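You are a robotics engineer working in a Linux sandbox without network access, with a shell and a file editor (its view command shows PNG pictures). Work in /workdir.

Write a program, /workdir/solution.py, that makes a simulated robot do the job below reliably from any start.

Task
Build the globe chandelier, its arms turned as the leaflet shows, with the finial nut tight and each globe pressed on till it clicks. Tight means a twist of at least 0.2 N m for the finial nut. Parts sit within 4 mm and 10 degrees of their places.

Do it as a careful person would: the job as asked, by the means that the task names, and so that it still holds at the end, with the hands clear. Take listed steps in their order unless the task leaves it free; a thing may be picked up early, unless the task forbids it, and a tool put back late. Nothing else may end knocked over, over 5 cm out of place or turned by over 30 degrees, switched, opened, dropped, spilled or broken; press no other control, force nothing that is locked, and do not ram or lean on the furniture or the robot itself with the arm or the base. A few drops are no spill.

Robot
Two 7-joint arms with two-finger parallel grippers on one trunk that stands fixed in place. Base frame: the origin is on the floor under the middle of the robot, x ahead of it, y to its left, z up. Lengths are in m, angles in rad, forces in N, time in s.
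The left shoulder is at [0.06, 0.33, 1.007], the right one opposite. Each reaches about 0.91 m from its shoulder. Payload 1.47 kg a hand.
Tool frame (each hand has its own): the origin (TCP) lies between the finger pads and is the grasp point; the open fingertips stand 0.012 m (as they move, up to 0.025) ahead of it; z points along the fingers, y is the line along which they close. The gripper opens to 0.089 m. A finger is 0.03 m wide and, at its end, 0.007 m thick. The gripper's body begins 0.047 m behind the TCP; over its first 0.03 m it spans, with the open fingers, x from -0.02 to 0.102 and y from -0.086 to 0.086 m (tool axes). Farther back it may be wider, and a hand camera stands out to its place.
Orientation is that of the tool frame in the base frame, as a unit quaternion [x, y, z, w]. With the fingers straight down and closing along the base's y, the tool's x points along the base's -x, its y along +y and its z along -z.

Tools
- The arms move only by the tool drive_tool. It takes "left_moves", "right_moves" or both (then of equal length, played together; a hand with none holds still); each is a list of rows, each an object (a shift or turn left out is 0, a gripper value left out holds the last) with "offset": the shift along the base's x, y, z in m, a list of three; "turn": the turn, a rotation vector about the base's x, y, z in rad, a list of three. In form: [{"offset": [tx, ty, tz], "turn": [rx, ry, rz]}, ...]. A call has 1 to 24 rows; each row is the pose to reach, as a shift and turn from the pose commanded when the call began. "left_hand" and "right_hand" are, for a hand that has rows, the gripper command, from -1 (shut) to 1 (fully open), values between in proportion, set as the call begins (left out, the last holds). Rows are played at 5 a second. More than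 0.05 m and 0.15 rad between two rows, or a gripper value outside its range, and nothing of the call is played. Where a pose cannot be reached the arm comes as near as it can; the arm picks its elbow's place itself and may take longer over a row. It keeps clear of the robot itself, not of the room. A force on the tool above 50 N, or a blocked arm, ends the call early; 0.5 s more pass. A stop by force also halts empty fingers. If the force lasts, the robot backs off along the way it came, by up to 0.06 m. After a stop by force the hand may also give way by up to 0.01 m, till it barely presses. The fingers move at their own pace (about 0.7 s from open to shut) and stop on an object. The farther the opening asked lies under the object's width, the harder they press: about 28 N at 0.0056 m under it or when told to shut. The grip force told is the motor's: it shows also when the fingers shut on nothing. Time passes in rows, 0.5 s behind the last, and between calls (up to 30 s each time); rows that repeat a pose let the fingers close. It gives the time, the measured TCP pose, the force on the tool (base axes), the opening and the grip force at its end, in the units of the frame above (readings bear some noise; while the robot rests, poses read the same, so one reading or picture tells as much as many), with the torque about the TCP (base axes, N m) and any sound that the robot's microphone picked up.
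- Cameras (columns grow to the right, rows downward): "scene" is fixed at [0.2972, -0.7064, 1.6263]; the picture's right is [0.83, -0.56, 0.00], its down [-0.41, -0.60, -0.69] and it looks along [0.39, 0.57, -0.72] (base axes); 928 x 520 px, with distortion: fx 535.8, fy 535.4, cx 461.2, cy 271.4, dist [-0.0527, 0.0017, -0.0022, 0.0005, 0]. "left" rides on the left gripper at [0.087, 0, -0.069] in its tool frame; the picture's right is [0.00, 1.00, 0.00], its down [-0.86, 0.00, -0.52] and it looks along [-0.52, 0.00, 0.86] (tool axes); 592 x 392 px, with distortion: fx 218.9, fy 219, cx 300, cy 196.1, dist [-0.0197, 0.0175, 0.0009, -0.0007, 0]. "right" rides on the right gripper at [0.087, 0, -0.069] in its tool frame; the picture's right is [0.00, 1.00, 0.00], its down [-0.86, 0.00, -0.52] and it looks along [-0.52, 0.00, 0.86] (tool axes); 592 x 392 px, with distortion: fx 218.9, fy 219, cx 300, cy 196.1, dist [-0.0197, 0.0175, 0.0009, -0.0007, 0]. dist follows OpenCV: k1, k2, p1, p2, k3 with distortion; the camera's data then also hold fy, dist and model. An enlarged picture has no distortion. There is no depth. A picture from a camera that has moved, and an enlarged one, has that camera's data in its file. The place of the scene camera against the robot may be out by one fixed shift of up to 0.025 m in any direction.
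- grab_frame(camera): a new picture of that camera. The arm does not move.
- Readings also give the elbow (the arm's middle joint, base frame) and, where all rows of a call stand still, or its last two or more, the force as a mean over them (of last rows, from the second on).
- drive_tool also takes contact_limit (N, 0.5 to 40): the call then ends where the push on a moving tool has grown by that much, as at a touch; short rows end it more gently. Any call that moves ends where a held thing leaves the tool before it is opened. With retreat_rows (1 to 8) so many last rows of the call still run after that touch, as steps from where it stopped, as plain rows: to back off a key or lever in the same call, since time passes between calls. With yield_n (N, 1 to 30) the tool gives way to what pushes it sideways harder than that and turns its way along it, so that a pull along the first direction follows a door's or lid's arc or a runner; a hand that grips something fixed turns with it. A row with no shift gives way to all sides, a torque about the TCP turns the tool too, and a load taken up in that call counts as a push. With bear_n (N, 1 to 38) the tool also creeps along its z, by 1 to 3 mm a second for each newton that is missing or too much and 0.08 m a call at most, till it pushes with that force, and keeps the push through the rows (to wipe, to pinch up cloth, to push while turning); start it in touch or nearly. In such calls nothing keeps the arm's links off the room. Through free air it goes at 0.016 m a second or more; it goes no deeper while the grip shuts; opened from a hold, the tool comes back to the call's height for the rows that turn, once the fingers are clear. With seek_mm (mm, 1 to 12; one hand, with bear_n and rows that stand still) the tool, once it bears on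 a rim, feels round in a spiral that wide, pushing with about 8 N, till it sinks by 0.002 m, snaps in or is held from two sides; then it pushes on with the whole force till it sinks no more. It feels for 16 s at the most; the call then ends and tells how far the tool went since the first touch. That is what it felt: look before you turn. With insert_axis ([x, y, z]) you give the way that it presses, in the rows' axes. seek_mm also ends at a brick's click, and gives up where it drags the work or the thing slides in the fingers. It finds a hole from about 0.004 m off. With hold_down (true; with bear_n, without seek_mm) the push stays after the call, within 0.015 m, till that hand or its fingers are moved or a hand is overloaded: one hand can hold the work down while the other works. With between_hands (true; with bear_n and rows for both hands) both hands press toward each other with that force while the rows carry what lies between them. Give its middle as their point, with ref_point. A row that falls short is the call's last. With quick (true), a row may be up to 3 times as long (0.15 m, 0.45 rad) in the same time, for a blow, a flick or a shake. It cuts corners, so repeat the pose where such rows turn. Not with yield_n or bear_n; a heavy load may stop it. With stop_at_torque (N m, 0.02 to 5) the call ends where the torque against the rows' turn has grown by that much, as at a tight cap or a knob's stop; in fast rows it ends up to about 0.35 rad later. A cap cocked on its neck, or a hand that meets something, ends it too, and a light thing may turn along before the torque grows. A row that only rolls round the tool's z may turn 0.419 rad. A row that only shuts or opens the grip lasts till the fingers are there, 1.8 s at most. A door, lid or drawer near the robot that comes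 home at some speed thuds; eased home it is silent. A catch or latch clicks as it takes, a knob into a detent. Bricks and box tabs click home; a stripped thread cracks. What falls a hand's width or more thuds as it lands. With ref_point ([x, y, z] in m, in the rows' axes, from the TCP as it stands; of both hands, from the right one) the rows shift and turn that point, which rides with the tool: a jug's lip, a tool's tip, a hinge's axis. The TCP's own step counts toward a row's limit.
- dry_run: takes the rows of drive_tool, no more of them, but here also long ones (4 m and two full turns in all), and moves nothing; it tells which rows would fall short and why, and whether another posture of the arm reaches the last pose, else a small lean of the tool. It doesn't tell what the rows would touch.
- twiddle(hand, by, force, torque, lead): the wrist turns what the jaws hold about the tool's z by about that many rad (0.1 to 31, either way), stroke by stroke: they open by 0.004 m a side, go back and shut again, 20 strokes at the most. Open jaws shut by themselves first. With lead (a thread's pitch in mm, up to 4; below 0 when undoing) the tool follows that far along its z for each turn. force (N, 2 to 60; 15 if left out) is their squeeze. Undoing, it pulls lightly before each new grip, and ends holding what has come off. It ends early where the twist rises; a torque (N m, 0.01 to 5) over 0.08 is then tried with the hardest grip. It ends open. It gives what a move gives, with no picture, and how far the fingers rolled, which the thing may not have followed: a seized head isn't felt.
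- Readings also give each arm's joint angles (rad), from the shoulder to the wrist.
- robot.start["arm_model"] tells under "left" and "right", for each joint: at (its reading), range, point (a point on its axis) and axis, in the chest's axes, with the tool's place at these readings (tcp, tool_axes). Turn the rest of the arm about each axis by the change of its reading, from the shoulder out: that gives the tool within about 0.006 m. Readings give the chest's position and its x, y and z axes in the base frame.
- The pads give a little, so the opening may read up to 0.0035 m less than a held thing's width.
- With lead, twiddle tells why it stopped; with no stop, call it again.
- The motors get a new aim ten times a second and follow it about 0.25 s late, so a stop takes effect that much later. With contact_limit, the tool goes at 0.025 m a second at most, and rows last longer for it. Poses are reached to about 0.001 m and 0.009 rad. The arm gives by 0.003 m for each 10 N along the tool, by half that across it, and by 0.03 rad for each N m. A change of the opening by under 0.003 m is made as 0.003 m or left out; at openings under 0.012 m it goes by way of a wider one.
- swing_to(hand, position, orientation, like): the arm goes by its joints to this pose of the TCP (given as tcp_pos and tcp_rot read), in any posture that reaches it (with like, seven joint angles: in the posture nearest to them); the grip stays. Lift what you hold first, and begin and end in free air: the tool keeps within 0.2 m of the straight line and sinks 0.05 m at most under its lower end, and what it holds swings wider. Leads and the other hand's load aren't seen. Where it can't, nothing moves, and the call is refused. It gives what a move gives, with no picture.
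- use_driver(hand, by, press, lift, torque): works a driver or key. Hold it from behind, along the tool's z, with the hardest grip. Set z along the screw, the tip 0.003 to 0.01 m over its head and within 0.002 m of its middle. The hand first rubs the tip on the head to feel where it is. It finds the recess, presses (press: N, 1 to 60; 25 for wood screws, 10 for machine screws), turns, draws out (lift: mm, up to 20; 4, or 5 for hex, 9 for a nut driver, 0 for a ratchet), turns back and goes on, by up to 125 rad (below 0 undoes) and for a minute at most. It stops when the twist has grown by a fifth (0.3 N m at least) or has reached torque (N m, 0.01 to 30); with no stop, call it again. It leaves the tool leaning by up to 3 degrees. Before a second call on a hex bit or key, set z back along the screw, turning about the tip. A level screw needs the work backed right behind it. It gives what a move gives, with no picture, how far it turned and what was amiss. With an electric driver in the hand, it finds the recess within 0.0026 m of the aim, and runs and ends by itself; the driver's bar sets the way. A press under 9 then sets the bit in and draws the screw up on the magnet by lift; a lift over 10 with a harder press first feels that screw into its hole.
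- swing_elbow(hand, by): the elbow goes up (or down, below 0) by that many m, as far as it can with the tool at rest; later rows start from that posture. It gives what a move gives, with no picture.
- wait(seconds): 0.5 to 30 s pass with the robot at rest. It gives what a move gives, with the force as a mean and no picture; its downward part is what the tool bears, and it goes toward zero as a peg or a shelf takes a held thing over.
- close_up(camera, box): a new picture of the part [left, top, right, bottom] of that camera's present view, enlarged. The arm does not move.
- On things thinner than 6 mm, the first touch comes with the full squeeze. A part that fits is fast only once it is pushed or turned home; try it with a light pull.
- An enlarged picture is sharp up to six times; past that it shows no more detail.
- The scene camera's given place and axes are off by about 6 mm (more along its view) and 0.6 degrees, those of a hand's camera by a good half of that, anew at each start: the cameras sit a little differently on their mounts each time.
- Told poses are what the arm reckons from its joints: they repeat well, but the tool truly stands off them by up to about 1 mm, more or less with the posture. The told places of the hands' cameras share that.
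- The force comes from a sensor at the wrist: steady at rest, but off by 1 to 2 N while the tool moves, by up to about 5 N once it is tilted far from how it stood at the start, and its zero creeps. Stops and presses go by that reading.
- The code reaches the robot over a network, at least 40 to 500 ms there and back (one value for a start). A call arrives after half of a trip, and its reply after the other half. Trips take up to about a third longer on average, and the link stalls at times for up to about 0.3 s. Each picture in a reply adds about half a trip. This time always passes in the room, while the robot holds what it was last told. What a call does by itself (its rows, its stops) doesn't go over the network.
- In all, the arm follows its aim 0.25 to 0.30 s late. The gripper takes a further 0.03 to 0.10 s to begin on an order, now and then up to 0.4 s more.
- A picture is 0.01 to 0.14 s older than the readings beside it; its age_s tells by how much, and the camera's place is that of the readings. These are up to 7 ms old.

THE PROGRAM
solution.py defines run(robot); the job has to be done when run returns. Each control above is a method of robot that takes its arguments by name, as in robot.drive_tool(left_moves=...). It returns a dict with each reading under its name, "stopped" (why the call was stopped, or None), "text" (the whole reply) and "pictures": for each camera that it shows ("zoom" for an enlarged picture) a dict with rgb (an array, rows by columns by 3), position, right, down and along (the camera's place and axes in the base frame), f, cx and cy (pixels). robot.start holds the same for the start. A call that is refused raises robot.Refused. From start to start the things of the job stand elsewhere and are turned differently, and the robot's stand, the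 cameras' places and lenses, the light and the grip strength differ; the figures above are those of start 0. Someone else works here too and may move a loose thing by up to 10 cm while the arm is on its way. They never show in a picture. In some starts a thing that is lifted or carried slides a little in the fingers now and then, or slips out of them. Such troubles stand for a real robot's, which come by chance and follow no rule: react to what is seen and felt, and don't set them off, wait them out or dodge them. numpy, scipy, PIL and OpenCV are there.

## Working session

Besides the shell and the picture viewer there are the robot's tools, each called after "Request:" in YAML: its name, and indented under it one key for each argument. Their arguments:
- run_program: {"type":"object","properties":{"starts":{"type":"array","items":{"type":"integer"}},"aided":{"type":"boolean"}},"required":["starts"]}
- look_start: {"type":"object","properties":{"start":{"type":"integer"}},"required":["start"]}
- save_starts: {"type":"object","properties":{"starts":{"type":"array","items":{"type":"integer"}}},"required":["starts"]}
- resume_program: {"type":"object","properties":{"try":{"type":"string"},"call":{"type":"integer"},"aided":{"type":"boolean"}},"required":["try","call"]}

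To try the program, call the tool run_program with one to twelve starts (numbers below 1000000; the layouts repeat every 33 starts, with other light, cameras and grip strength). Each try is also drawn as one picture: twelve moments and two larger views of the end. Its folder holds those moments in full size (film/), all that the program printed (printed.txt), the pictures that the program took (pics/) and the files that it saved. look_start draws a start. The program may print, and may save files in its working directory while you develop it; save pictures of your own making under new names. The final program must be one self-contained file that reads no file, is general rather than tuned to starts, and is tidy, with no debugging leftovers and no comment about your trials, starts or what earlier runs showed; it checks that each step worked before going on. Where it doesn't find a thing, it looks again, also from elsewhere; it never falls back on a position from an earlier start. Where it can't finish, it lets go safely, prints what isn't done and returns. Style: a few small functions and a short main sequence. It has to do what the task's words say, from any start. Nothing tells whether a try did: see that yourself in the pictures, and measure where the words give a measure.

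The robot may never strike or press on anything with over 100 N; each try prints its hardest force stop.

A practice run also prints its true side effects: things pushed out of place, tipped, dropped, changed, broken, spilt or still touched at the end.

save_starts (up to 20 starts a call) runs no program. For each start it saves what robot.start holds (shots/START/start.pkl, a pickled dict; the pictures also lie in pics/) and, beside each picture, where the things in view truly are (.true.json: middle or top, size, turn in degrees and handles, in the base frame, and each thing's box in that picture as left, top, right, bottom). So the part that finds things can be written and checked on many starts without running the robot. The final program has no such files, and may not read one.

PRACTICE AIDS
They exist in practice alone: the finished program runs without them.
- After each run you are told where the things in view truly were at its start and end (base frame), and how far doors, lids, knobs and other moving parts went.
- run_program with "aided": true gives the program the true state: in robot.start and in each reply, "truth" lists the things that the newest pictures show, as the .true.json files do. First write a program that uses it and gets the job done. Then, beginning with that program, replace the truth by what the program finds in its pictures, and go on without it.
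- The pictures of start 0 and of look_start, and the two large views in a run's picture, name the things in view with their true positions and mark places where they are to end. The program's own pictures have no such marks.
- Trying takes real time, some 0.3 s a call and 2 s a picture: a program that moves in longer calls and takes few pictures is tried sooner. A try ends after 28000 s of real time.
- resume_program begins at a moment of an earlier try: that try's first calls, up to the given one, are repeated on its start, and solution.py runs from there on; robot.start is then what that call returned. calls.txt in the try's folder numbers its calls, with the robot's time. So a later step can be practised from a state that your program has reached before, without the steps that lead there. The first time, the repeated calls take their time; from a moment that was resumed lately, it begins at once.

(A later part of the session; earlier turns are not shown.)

```bash
cd /workdir && cat src/a_parts.py src/b_vision.py
```

```text
"""Build the globe chandelier as its leaflet shows.

Order: stem, long arm, sleeve, medium arm (+60 degrees seen from above), sleeve,
short arm (+120 degrees), finial nut, six globes.  Parts are found by colour in the
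hand cameras and measured by fitting their outlines to the edges in enlarged pictures.
Poses are 4 x 4 matrices in the base frame; a part's origin is the middle of its foot.
"""
import itertools
from contextlib import suppress
from dataclasses import dataclass, replace

import cv2
import numpy as np
from numpy.linalg import inv, norm
from scipy.spatial.transform import Rotation

TABLE = 0.74                        # height of the table top
UP = np.array([0.0, 0.0, 1.0])
DEG = np.pi / 180


class Trouble(Exception):
    """A step did not work out."""


# ---------------------------------------------------------------- poses

def heading(angle):
    return np.array([np.cos(angle), np.sin(angle), 0.0])


def bearing(vector):
    return np.arctan2(vector[1], vector[0])


def wrap(angle, period=2 * np.pi):
    return (angle + period / 2) % period - period / 2


def turn(vector):
    return cv2.Rodrigues(np.array(vector, float))[0]


def pose(position=(0, 0, 0), rotation=(0, 0, 0)):
    place = np.eye(4)
    place[:3, :3], place[:3, 3] = turn(rotation), position
    return place


def moved(points, place):
    return np.asarray(points) @ place[:3, :3].T + place[:3, 3]


def raised(place, height):
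    return pose(height * UP) @ place


# ---------------------------------------------------------------- the parts
# A shape is a list of convex pieces, each a set of points in m.

def lathe(profile, x=0.0, sides=48, phase=0.0):
    """A turned piece; the profile lists (radius, height) in mm."""
    angles = phase + np.arange(sides) * 2 * np.pi / sides
    return np.array([(r * heading(a) + z * UP) / 1000 + (x, 0, 0) for r, z in profile for a in angles])


def hexagon(profile):
    """Like lathe, for (width across flats, height); two flats face along x."""
    return lathe([(w / np.sqrt(3), z) for w, z in profile], sides=6, phase=30 * DEG)


def block(*coordinates):
    return np.array(list(itertools.product(*coordinates)), float)


def socket_shape(x=0.0):
    return [lathe([(14, 0), (14, 23.4)], x), lathe([(14, 23.4), (13.4, 24)], x),
            lathe([(7, 24), (7, 38), (5, 41)], x), lathe([(5, 41)], x)]


def hub_shape():
    return [lathe([(16, 0), (16, 20)]), lathe([(16, 20)]), hexagon([(14.4, 20)])]


def stem_shape(covered=60):
    """The stem, its hexagonal shaft showing from that height (mm) up."""
    shaft = hexagon([(14, min(covered, 174)), (14, 175)]).reshape(2, 6, 3)
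    flats = [shaft[:, [k, k - 1]].reshape(4, 3) for k in range(6)]
    tip = [hexagon([(14, 175), (10.1, 179)]), lathe([(3.9, 179), (3.9, 188.3), (3, 190)]), lathe([(3, 190)])]
    foot = [lathe([(78, 0), (78, 18), (76.6, 19.8)], sides=120),
            lathe([(16.2, 27), (11.8, 33), (11.8, 60)]), lathe([(11.8, 60)])]
    return foot + (flats + tip if covered < 190 else [])


@dataclass(eq=False)
class Part:
    name: str
    colour: str
    shape: list
    marks: list             # (x, z, radius) of the details that are looked at enlarged
    radius: float           # of the body, or of an arm's bar
    height: float
    grip: tuple = (0, 0)    # x and z of the TCP when the part is held
    opening: float = 0.05   # of the fingers as they come down on it
    entry: float = 0.028    # how far it must sink from 5 mm above its peg to be on it
    reach: float = 0.0      # from an arm's hub to its sockets
    play: tuple = (0, 0)    # how far its height and yaw may lie off a first guess


def brass_arm(name, reach, grip):
    bar = [block(np.linspace(-reach, reach, 15), (-0.006, 0.006), zs) for zs in ((0.0007, 0.0113), (0.0113,))]
    return Part(name, "brass", bar + hub_shape() + socket_shape(-reach) + socket_shape(reach),
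                [(0, 0.012, 0.024), (-reach, 0.02, 0.028)], 0.006, 0.02, (-grip, 0.0275), 0.036,
                reach=reach, play=(0, 4 * DEG))


STEM = Part("stem", "brass", stem_shape(), [(0, 0.178, 0.02), (0, 0.02, 0.085)], 0.078, 0.03, play=(0, 30 * DEG))
LONG = brass_arm("long arm", 0.15, 0.08)
MEDIUM = brass_arm("medium arm", 0.115, 0.06)
SHORT = brass_arm("short arm", 0.08, 0.042)
SLEEVE = Part("sleeve", "black", [lathe([(12, 0), (12, 30)]), lathe([(12, 30)]), lathe([(8.4, 30)])],
              [(0, 0.015, 0.026)], 0.012, 0.03, (0, 0.035))
NUT = Part("finial nut", "brass", [lathe([(13.4, 0), (13.4, 17)]), lathe([(13.4, 17), (8.9, 23.1), (0, 26)])],
           [(0, 0.013, 0.025)], 0.0134, 0.026, (0, 0.029), entry=0.005)
GLOBE = Part("globe", "white", [lathe([(27.05 * np.cos(a), 24.2 + 27.05 * np.sin(a))
                                      for a in np.arange(-66, 91, 6) * DEG], sides=60)],
             [(0, 0.024, 0.037)], 0.0265, 0.051, (0, 0.03), 0.066, entry=0.008, play=(0.012, 0))
SOCKET = Part("socket", "brass", socket_shape(), [(0, 0.02, 0.033)], 0.014, 0.024)

# The leaflet's steps: each part with its seat in the stem's frame.  A globe's x points at the stem.
STACK = [(part, pose(height * UP, (180 + angle) * DEG * UP)) for part, height, angle in (
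    (LONG, 0.06, 0), (SLEEVE, 0.08, 0), (MEDIUM, 0.11, 60), (SLEEVE, 0.13, 0), (SHORT, 0.16, 120), (NUT, 0.18, 0))]
GLOBES = [(GLOBE, seat @ pose(rotation=side * UP) @ pose((-arm.reach, 0, SOCKET.height)))
          for arm, seat in STACK if arm.reach for side in (0, np.pi)]


# ---------------------------------------------------------------- pictures

def finger_shape(gap):
    """Rough outline of what the gripper hides from its own camera, in the tool frame."""
    tip, half = 0.025 - 0.013 * (gap / 0.089) ** 3, gap / 2
    pieces = [block((-0.02, 0.022), (-0.06, 0.06), (-0.06, -0.046))]
    for side in (-1, 1):
        pad = block((-0.015, 0.015), (half, half + 0.008), (tip, tip - 0.04))
        back = block((-0.015, 0.015), (half + 0.004, half + 0.014), (tip - 0.017, tip - 0.04))
        link = np.vstack([block((-0.017, 0.017), (half + 0.006, half + 0.022), (tip - 0.036,)),
                          block((-0.017, 0.017), (0.014, 0.05 + half * 0.6), (-0.055,))])
        pieces += [piece * (1, side, 1) for piece in (pad, back, link)]
    return pieces


def fill(mask, pixels):
    corners = np.clip(pixels, -1e5, 1e5).round().astype(np.int32)
    cv2.fillConvexPoly(mask, cv2.convexHull(corners), 1)


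class View:
    """One picture.  `fix` puts the camera's told place right: a shift and a turn in its own axes."""

    def __init__(self, picture, fix, blind=()):
        self.picture, self.rgb, self.fix, self.tensors = picture, picture["rgb"], fix, {}
        self.axes = np.array([picture[k] for k in ("right", "down", "along")], float)
        self.hidden = np.zeros(self.rgb.shape[:2], np.uint8)
        for piece in blind:
            fill(self.hidden, self.pixels(piece))
        self.hidden = cv2.dilate(self.hidden, np.ones((5, 5), np.uint8))

    def pixels(self, points, refix=np.zeros(6)):
        pic, fix = self.picture, self.fix + refix
        p = ((points - pic["position"]) @ self.axes.T - fix[:3]) @ turn(fix[3:])
        depth = np.maximum(p[..., 2], 0.005)
        x, y = p[..., 0] / depth, p[..., 1] / depth
        k1, k2, p1, p2, _ = pic.get("dist", np.zeros(5))
        r2 = np.minimum(x * x + y * y, 4.0)
        k = 1 + k1 * r2 + k2 * r2 * r2
        x, y = (x * k + 2 * p1 * x * y + p2 * (r2 + 2 * x * x),
                y * k + 2 * p2 * x * y + p1 * (r2 + 2 * y * y))
        return np.stack([x * pic["f"] + pic["cx"], y * pic.get("fy", pic["f"]) + pic["cy"]], -1)

    def edge_strength(self, pixels, normals, blur):
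        """How strong an edge lies across each normal at these pixels, from 0 to 1."""
        if blur not in self.tensors:
            soft = cv2.GaussianBlur(np.sqrt(self.rgb.astype(np.float32) + 8), (0, 0), blur)
            gy, gx = np.gradient(soft * np.hypot(blur, 1), axis=(0, 1))
            self.tensors[blur] = np.dstack([(a * b).sum(2) for a, b in ((gx, gx), (gx, gy), (gy, gy))])
        tensor = cv2.remap(self.tensors[blur], pixels.astype(np.float32), None, cv2.INTER_LINEAR)
        (xx, xy, yy), (nx, ny) = tensor.transpose(2, 0, 1), normals.T
        across = np.maximum(xx * nx * nx + 2 * xy * nx * ny + yy * ny * ny, 0)
        strength = np.maximum(np.sqrt(across) - np.sqrt(np.maximum(xx + yy - across, 0)), 0)
        return strength / (strength + 0.25)


# ---------------------------------------------------------------- fitting outlines to edges
# A fit varies x: the part's shift and turn in its own axes, then a change of the camera's fix.

MATCH = 0.45        # share of an outline that must lie on edges for the part to count as seen


def outline(view, shape, place, refix):
    """Points (part frame) on the visible outlines of a shape, and their normals in the picture."""
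    eye = moved(view.picture["position"], inv(place))
    hidden, points, normals = view.hidden.copy(), [], []
    height, width = hidden.shape
    for piece in sorted(shape[::-1], key=lambda p: (-round(p[:, 2].max(), 5), round(norm(p.mean(0) - eye), 5))):
        pixels = view.pixels(moved(piece, place), refix)
        ring = cv2.convexHull(pixels.astype(np.float32), returnPoints=False)[:, 0]
        ring = np.append(ring, ring[0])
        steps = np.diff(pixels[ring], axis=0)
        run = np.append(0, np.cumsum(norm(steps, axis=1) + 1e-9))
        at = np.linspace(0, run[-1], int(np.clip(run[-1] / 5, 8, 800)) + 2)[1:-1]
        side = np.searchsorted(run, at) - 1
        spots = np.stack([np.interp(at, run, piece[ring, k]) for k in range(3)], 1)
        u, v = view.pixels(moved(spots, place), refix).round().astype(int).T
        seen = (u > 3) & (v > 3) & (u < width - 4) & (v < height - 4)
        seen[seen] = hidden[v[seen], u[seen]] == 0
        points.append(spots[seen])
        normals.append((steps[side] @ [[0, -1], [1, 0]] / np.diff(run)[side, None])[seen])
        fill(hidden, pixels[ring])
    return np.vstack(points), np.vstack(normals)


def traced(view, shape, place, x):
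    """The outline's pixels for x, their normals, and their slopes by x."""
    points, normals = outline(view, shape, place @ pose(x[:3], x[3:6]), x[6:])
    here, *near = [view.pixels(moved(points, place @ pose(y[:3], y[3:6])), y[6:])
                   for y in x + np.vstack([np.zeros(12), np.eye(12) * 1e-5])]
    return here, normals, (np.stack(near, -1) - here[..., None]) / 1e-5


def search(views, shape, place, span):
    """The x that matches best on a grid reaching `span` each way (three ways at the most)."""
    x, span = np.zeros(12), np.pad(np.array(span, float), (0, 12 - len(span)))
    for span in (span, span / 4):
        grid = block(*[np.linspace(-s, s, 17 if s else 1) for s in span])
        score = np.zeros(len(grid))
        for view in views:
            here, normals, slopes = (a[::2] for a in traced(view, shape, place, x))
            if len(here):
                blur = np.clip(round(norm(slopes * span / 8, axis=1).mean(0).max() * 0.6), 1, 6)
                shifted = here + (slopes @ grid.T).transpose(2, 0, 1)
                score += view.edge_strength(shifted, normals, float(blur)).sum(1)
        x = x + grid[score.argmax()]
    return x


def refine(views, shape, place, x, spread, widths=(5, 3, 2, 1.5, 1.5)):
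    """Pull the outline onto the nearest edges; `spread` is how far x is expected to lie from 0.

    Returns x and the share of the outline that lies on an edge, in the view where that is least.
    """
    offsets = np.arange(-4, 4.01, 0.1)[:, None]
    prior = np.diag((np.pad(np.array(spread, float), (0, 12 - len(spread))) + 1e-6) ** -2)
    for width in widths:
        rows, misses, weights = [], [], []
        for view in views:
            here, normals, slopes = traced(view, shape, place, x)
            if len(here) > 30:
                strength = view.edge_strength(here + width * offsets[..., None] * normals, normals, 1.2)
                peak = (strength > np.roll(strength, 1, 0)) & (strength >= np.roll(strength, -1, 0))
                best = (strength * peak * np.exp(-0.5 * (offsets / 1.5) ** 2)).argmax(0)
                rows.append(np.einsum("ni,nik->nk", normals, slopes))
                misses.append(width * offsets[best, 0])
                weights.append(strength[best, np.arange(len(best))])
        if not rows:
            return x, 0.0
        ends = np.cumsum([len(row) for row in rows[:-1]], dtype=int)
        rows, misses, weights = np.vstack(rows), np.concatenate(misses), np.concatenate(weights)
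        step = np.zeros(12)
        for _ in range(6):
            w = 0.15 * (weights / (1 + ((misses - rows @ step) / (0.7 * width)) ** 2)) ** 2
            step = np.linalg.solve(rows.T @ (rows * w[:, None]) + prior, rows.T @ (w * misses) - prior @ x)
        x = x + step
    on_edge = (np.abs(misses - rows @ step) < 2) & (weights > 0.25)
    return x, min(share.mean() for share in np.split(on_edge, ends))


def fit(views, shape, place, span, spread):
    """The pose near `place` at which the shape matches the pictures, and how well (0 to 1)."""
    x, match = refine(views, shape, place, search(views, shape, place, span), spread)
    return place @ pose(x[:3], x[3:6]), match


# ---------------------------------------------------------------- spotting parts by colour

CELL = 0.002
PLAN = block(np.arange(0.40, 1.0, CELL), np.arange(-0.7, 0.7, CELL), (TABLE,)).reshape(-1, 700, 3)


def on_plan(view, image, height):
    """An image of the view's size, as it falls on the cells of PLAN at this height over the table."""
    return cv2.remap(image, view.pixels(PLAN + height * UP).astype(np.float32), None, cv2.INTER_LINEAR)


def colour_plan(view, part):
    """Two maps over PLAN: where the part's colour shows, and the bare ground that it may stand on."""
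    seen = on_plan(view, 1 - view.hidden, part.height / 2) > 0
    rgb = on_plan(view, cv2.GaussianBlur(view.rgb, (0, 0), 0.7), part.height / 2) + 4.0
    ratio = np.log(rgb / np.median(rgb[seen & (np.abs(PLAN[..., 0] - 0.66) < 0.15)], axis=0))
    warmth, light = ratio[..., 0] - ratio[..., 2], ratio.mean(-1)
    coloured = {"brass": warmth > 0.5, "black": (light < -0.6) & (warmth < 0.35),
                "white": (light > 0.45) & (warmth < 0.3)}[part.colour]
    table = (np.abs(ratio[..., 0] - ratio[..., 1]) < 0.13) & (np.abs(light) < 0.6)
    ground = (table | (part is GLOBE)) & ~coloured
    return (coloured & seen).astype(np.float32), (ground & seen).astype(np.float32)


def footprint(part, yaw):
    """Two masks about a part's middle: the cells that it covers, and a band round it."""
    half = round((part.reach + part.radius + 0.05) / CELL)
    cells = np.dstack(np.mgrid[-half:half + 1, -half:half + 1]) * CELL @ turn(yaw * UP)[:2, :2]
    x, y = np.abs(cells).transpose(2, 0, 1)
    distance = np.hypot(np.maximum(x - part.reach, 0), y) - part.radius
    if not part.reach:
        return distance < 0, np.abs(distance - 0.02) < 0.008
    knobs = np.minimum(np.hypot(x, y), np.hypot(x - part.reach, y)) - 0.014
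    return np.minimum(distance, knobs) < 0, (np.abs(distance - 0.028) < 0.008) & (x > part.reach)


def spot(view, part):
    """Poses at which the colours in a picture suggest the part, the likeliest first."""
    coloured, ground = colour_plan(view, part)
    yaws = np.arange(-90, 90, 3) * DEG if part.reach else [0.0]
    scores = []
    for yaw in yaws:
        body, band = (mask.astype(np.float32) / mask.sum() for mask in footprint(part, yaw))
        scores.append(cv2.filter2D(coloured, -1, body) * cv2.filter2D(ground, -1, band))
    turned, score = np.argmax(scores, 0), cv2.GaussianBlur(np.max(scores, 0), (0, 0), 1 if part.reach else 3)
    peaks = np.argwhere((score >= cv2.dilate(score, np.ones((21, 21)))) & (score > max(0.2, score.max() / 2)))
    peaks = sorted(map(tuple, peaks), key=lambda cell: -score[cell])[:6]
    return [pose(PLAN[cell], yaws[turned[cell]] * UP) for cell in peaks]


def room_plan(view, part, place):
    """Map over PLAN of the distance to the nearest thing other than the part itself."""
    own = np.zeros_like(view.hidden)
    for piece in part.shape:
        fill(own, view.pixels(moved(piece, place)))
    own = cv2.dilate(on_plan(view, own, part.height / 2), np.ones((7, 7)))
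    free = cv2.medianBlur(own | (colour_plan(view, part)[1] > 0), 5)
    return cv2.distanceTransform(free, cv2.DIST_L2, 5) * CELL


def room_at(room, points):
    cells = np.clip(((points - PLAN[0, 0]) / CELL)[..., :2].round().astype(int), 0, np.array(room.shape) - 1)
    return room[cells[..., 0], cells[..., 1]]
```

```bash
cd /workdir && cat src/c_hand.py
```

```text
# ---------------------------------------------------------------- the hands

CAMERA = pose((0.087, 0, -0.069), (0, -31 * DEG, 0)) @ pose(rotation=90 * DEG * UP)     # in the tool frame
TRAVEL = 1.015                                  # height at which a hand and its load clear the chandelier
POSTURE = [-0.3, 0.3, 0.3, 1.9, 0.0, 1.4]       # joint angles from which an arm reaches all of the table


def tool_pose(position, yaw, lean=0.0):
    """Fingers down with the camera behind them, as seen along `yaw`; a lean points them ahead."""
    return pose(position, yaw * UP) @ pose(rotation=(0, np.pi - lean, 0))


def attitude(tool):
    """A tool's lean from upright (as a rotation vector) and its yaw."""
    lean = np.cross(-UP, tool[:3, 2])
    lean *= np.arctan2(norm(lean), -tool[2, 2]) / (norm(lean) + 1e-12)
    return lean, bearing(-turn(-lean) @ tool[:3, 0])


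def backed(tool, distance):
    return tool @ pose((0, 0, -distance))


def clearance(tool, points):
    """How far the gripper's body stays from the points as it comes down to a pose."""
    x, y, z = moved(points, inv(tool)).T
    return min(np.max([low - x, x - 0.105, np.abs(y) - 0.086, z - end], axis=0).min()
               for low, end in ((-0.02, -0.047), (-0.075, -0.105)))


class Hand:
    def __init__(self, robot, side):
        self.robot, self.side, self.sign = robot, side, 1 if side == "left" else -1
        self.shoulder = np.array([0.06, 0.33 * self.sign, 1.007])
        self.lens = robot.start["pictures"][side]
        self.fix = np.zeros(6)
        self.load, self.hold = None, None       # the part in the fingers and its pose in the tool frame
        self.source = None                      # the tool pose at which that part was taken
        self.note(robot.start)

    def note(self, reply):
        position, rotation, self.force, self.gap, self.joints = (
            np.array(reply[f"{self.side}_{key}"])
            for key in ("tcp_pos", "tcp_rot", "contact_force", "finger_gap", "joint angles"))
        self.place = self.aim = pose(position, Rotation.from_quat(rotation).as_rotvec())
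        self.clicked = "snap" in reply["text"]
        return reply["stopped"]

    def order(self, control, **arguments):
        """Call one of the robot's controls.  Returns why it stopped early, if it did."""
        try:
            return self.note(getattr(self.robot, control)(**arguments))
        except self.robot.Refused as refusal:
            raise Trouble(f"the {self.side} hand's order was refused: {refusal}") from None

    def drive(self, rows, **options):
        return self.order("drive_tool", **{f"{self.side}_moves": rows}, **options)

    def grip(self, opening):
        self.drive([{"offset": [0, 0, 0]}], **{f"{self.side}_hand": min(opening / 0.089, 1) * 2 - 1})

    def release(self, opening=0.089):
        self.grip(opening)
        self.load = None

    def holds(self):
        return self.load is not None and abs(self.gap - 2 * self.load.radius) < 0.004

    def nudge(self, height):
        """Raise the commanded pose by this much; against a firm thing that changes the push."""
        count = int(abs(height) / 0.01) + 1
        return self.drive([{"offset": [0, 0, height * (k + 1) / count]} for k in range(count)])

    def move(self, goal, step=0.035, spin=None, **options):
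        """Go straight to a tool pose, turning the short way or by `spin`.  Returns why it stopped early."""
        start, (lean, yaw), (end_lean, end_yaw) = self.aim[:3, 3], attitude(self.aim), attitude(goal)
        spin = wrap(end_yaw - yaw) if spin is None else spin
        way = goal[:3, 3] - start
        count = int(max(norm(way) / step, (abs(spin) + norm(end_lean - lean)) / 0.14)) + 1
        path = [(start + s * way, turn(lean + s * (end_lean - lean)) @ tool_pose(UP, yaw + s * spin)[:3, :3])
                for s in np.linspace(0, 1, count + 1)]
        for k in range(0, count, 22):
            origin, axes = path[k]
            rows = [{"offset": list(point - origin), "turn": list(Rotation.from_matrix(turned @ axes.T).as_rotvec())}
                    for point, turned in path[k + 1:k + 23]]
            stopped = self.drive(rows, **options)
            if stopped:
                return stopped
        if self.is_at(goal):        # rows count from the commanded pose, round which the readings scatter
            self.aim = 0.7 * goal + 0.3 * self.place
        return None

    def is_at(self, goal):
        return norm(self.place[:3, 3] - goal[:3, 3]) < 0.004 and norm(self.place[:3, :3] - goal[:3, :3]) < 0.05

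    def go(self, goal, **options):
        stopped = self.move(goal, **options)
        if stopped:
            raise Trouble(f"the {self.side} hand {stopped}")

    def distance(self, point):
        """Level distance from the shoulder."""
        return norm((point - self.shoulder)[..., :2], axis=-1)

    def twist(self, tool):
        """Roughly the wrist joint's angle at this pose, from its end stop."""
        return self.sign * (attitude(tool)[1] - bearing(tool[:3, 3] - self.shoulder))

    def aloft(self, tool, height=TRAVEL):
        """The pose above this one at travelling height, drawn in as far as the arm's reach needs."""
        high = raised(tool, max(height - tool[2, 3], 0))
        wrist = backed(high, 0.247)[:3, 3]
        excess = self.distance(wrist) - 0.076 - np.sqrt(0.635 ** 2 - (wrist - self.shoulder)[2] ** 2)
        return pose(-max(excess, 0) * heading(bearing(wrist - self.shoulder))) @ high

    def travel(self, goal, height=TRAVEL):
        """Go up, across and down to a pose, turning the way that keeps the wrist off its stop."""
        if self.place[2, 3] < height - 0.005:
            self.go(self.aloft(self.place, height))
        over, joint = self.aloft(goal, height), self.joints[6] + np.pi
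        now = joint + wrap(self.twist(self.place) - joint)
        then = (self.twist(goal) + 10 * DEG) % (2 * np.pi) - 10 * DEG
        short = wrap(attitude(goal)[1] - attitude(self.place)[1])
        if not self.is_at(over):
            self.go(over, spin=short + 2 * np.pi * round((self.sign * (then - now) - short) / (2 * np.pi)))
        if not self.is_at(over):
            self.swing(over)
        if not self.is_at(goal):
            self.go(goal)

    def swing(self, goal):
        self.order("swing_to", hand=self.side, position=list(goal[:3, 3]),
                   orientation=list(Rotation.from_matrix(goal[:3, :3]).as_quat()),
                   like=POSTURE + [wrap(self.twist(goal) - np.pi)])

    def park(self):
        """Get out of the other hand's way and set the elbow right, which drifts as the arm works."""
        rest = tool_pose((0.46, 0.36 * self.sign, 1.03), 45 * DEG * self.sign)
        self.travel(rest)
        if abs(self.joints[0]) > 0.3:
            self.swing(rest)

    def view(self, picture, blind):
        fingers = [moved(piece, self.place) for piece in finger_shape(self.gap)]
        return View(picture, self.fix, fingers + blind)

    def overview(self, blind):
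        return self.view(self.robot.grab_frame(camera=self.side)["pictures"][self.side], blind)

    def close_ups(self, part, place, margin):
        """Enlarged pictures of a part's marks, as far as they lie in the camera's field."""
        lens, views, held = self.lens, [], []
        if self.load not in (None, part):
            held = [moved(piece, self.place @ self.hold) for piece in self.load.shape]
        for x, z, radius in part.marks:
            point = moved((x, 0, z), inv(self.place @ CAMERA) @ place)
            depth = max(point[2], 0.01)
            middle = point[:2] / depth * lens["f"] + (lens["cx"], lens["cy"])
            half = (radius + margin) * norm(point) / depth ** 2 * lens["f"] * np.array([1.4, 1])
            box = np.clip([middle - half, middle + half], 0, lens["rgb"].shape[1::-1]).astype(int)
            if point[2] > 0.03 and np.all(box[1] - box[0] > 0.8 * half):
                reply = self.robot.close_up(camera=self.side, box=box.ravel().tolist())
                views.append(self.view(reply["pictures"]["zoom"], held))
        return views

    def measure(self, part, place, span, spread):
        """The part's pose near `place`; see `search` and `refine` for the span and the spread."""
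        place, match = fit(self.close_ups(part, place, max(span[:3])), part.shape, place, span, spread)
        if match < MATCH:
            raise Trouble(f"the {part.name} is not where it should be")
        return place
```

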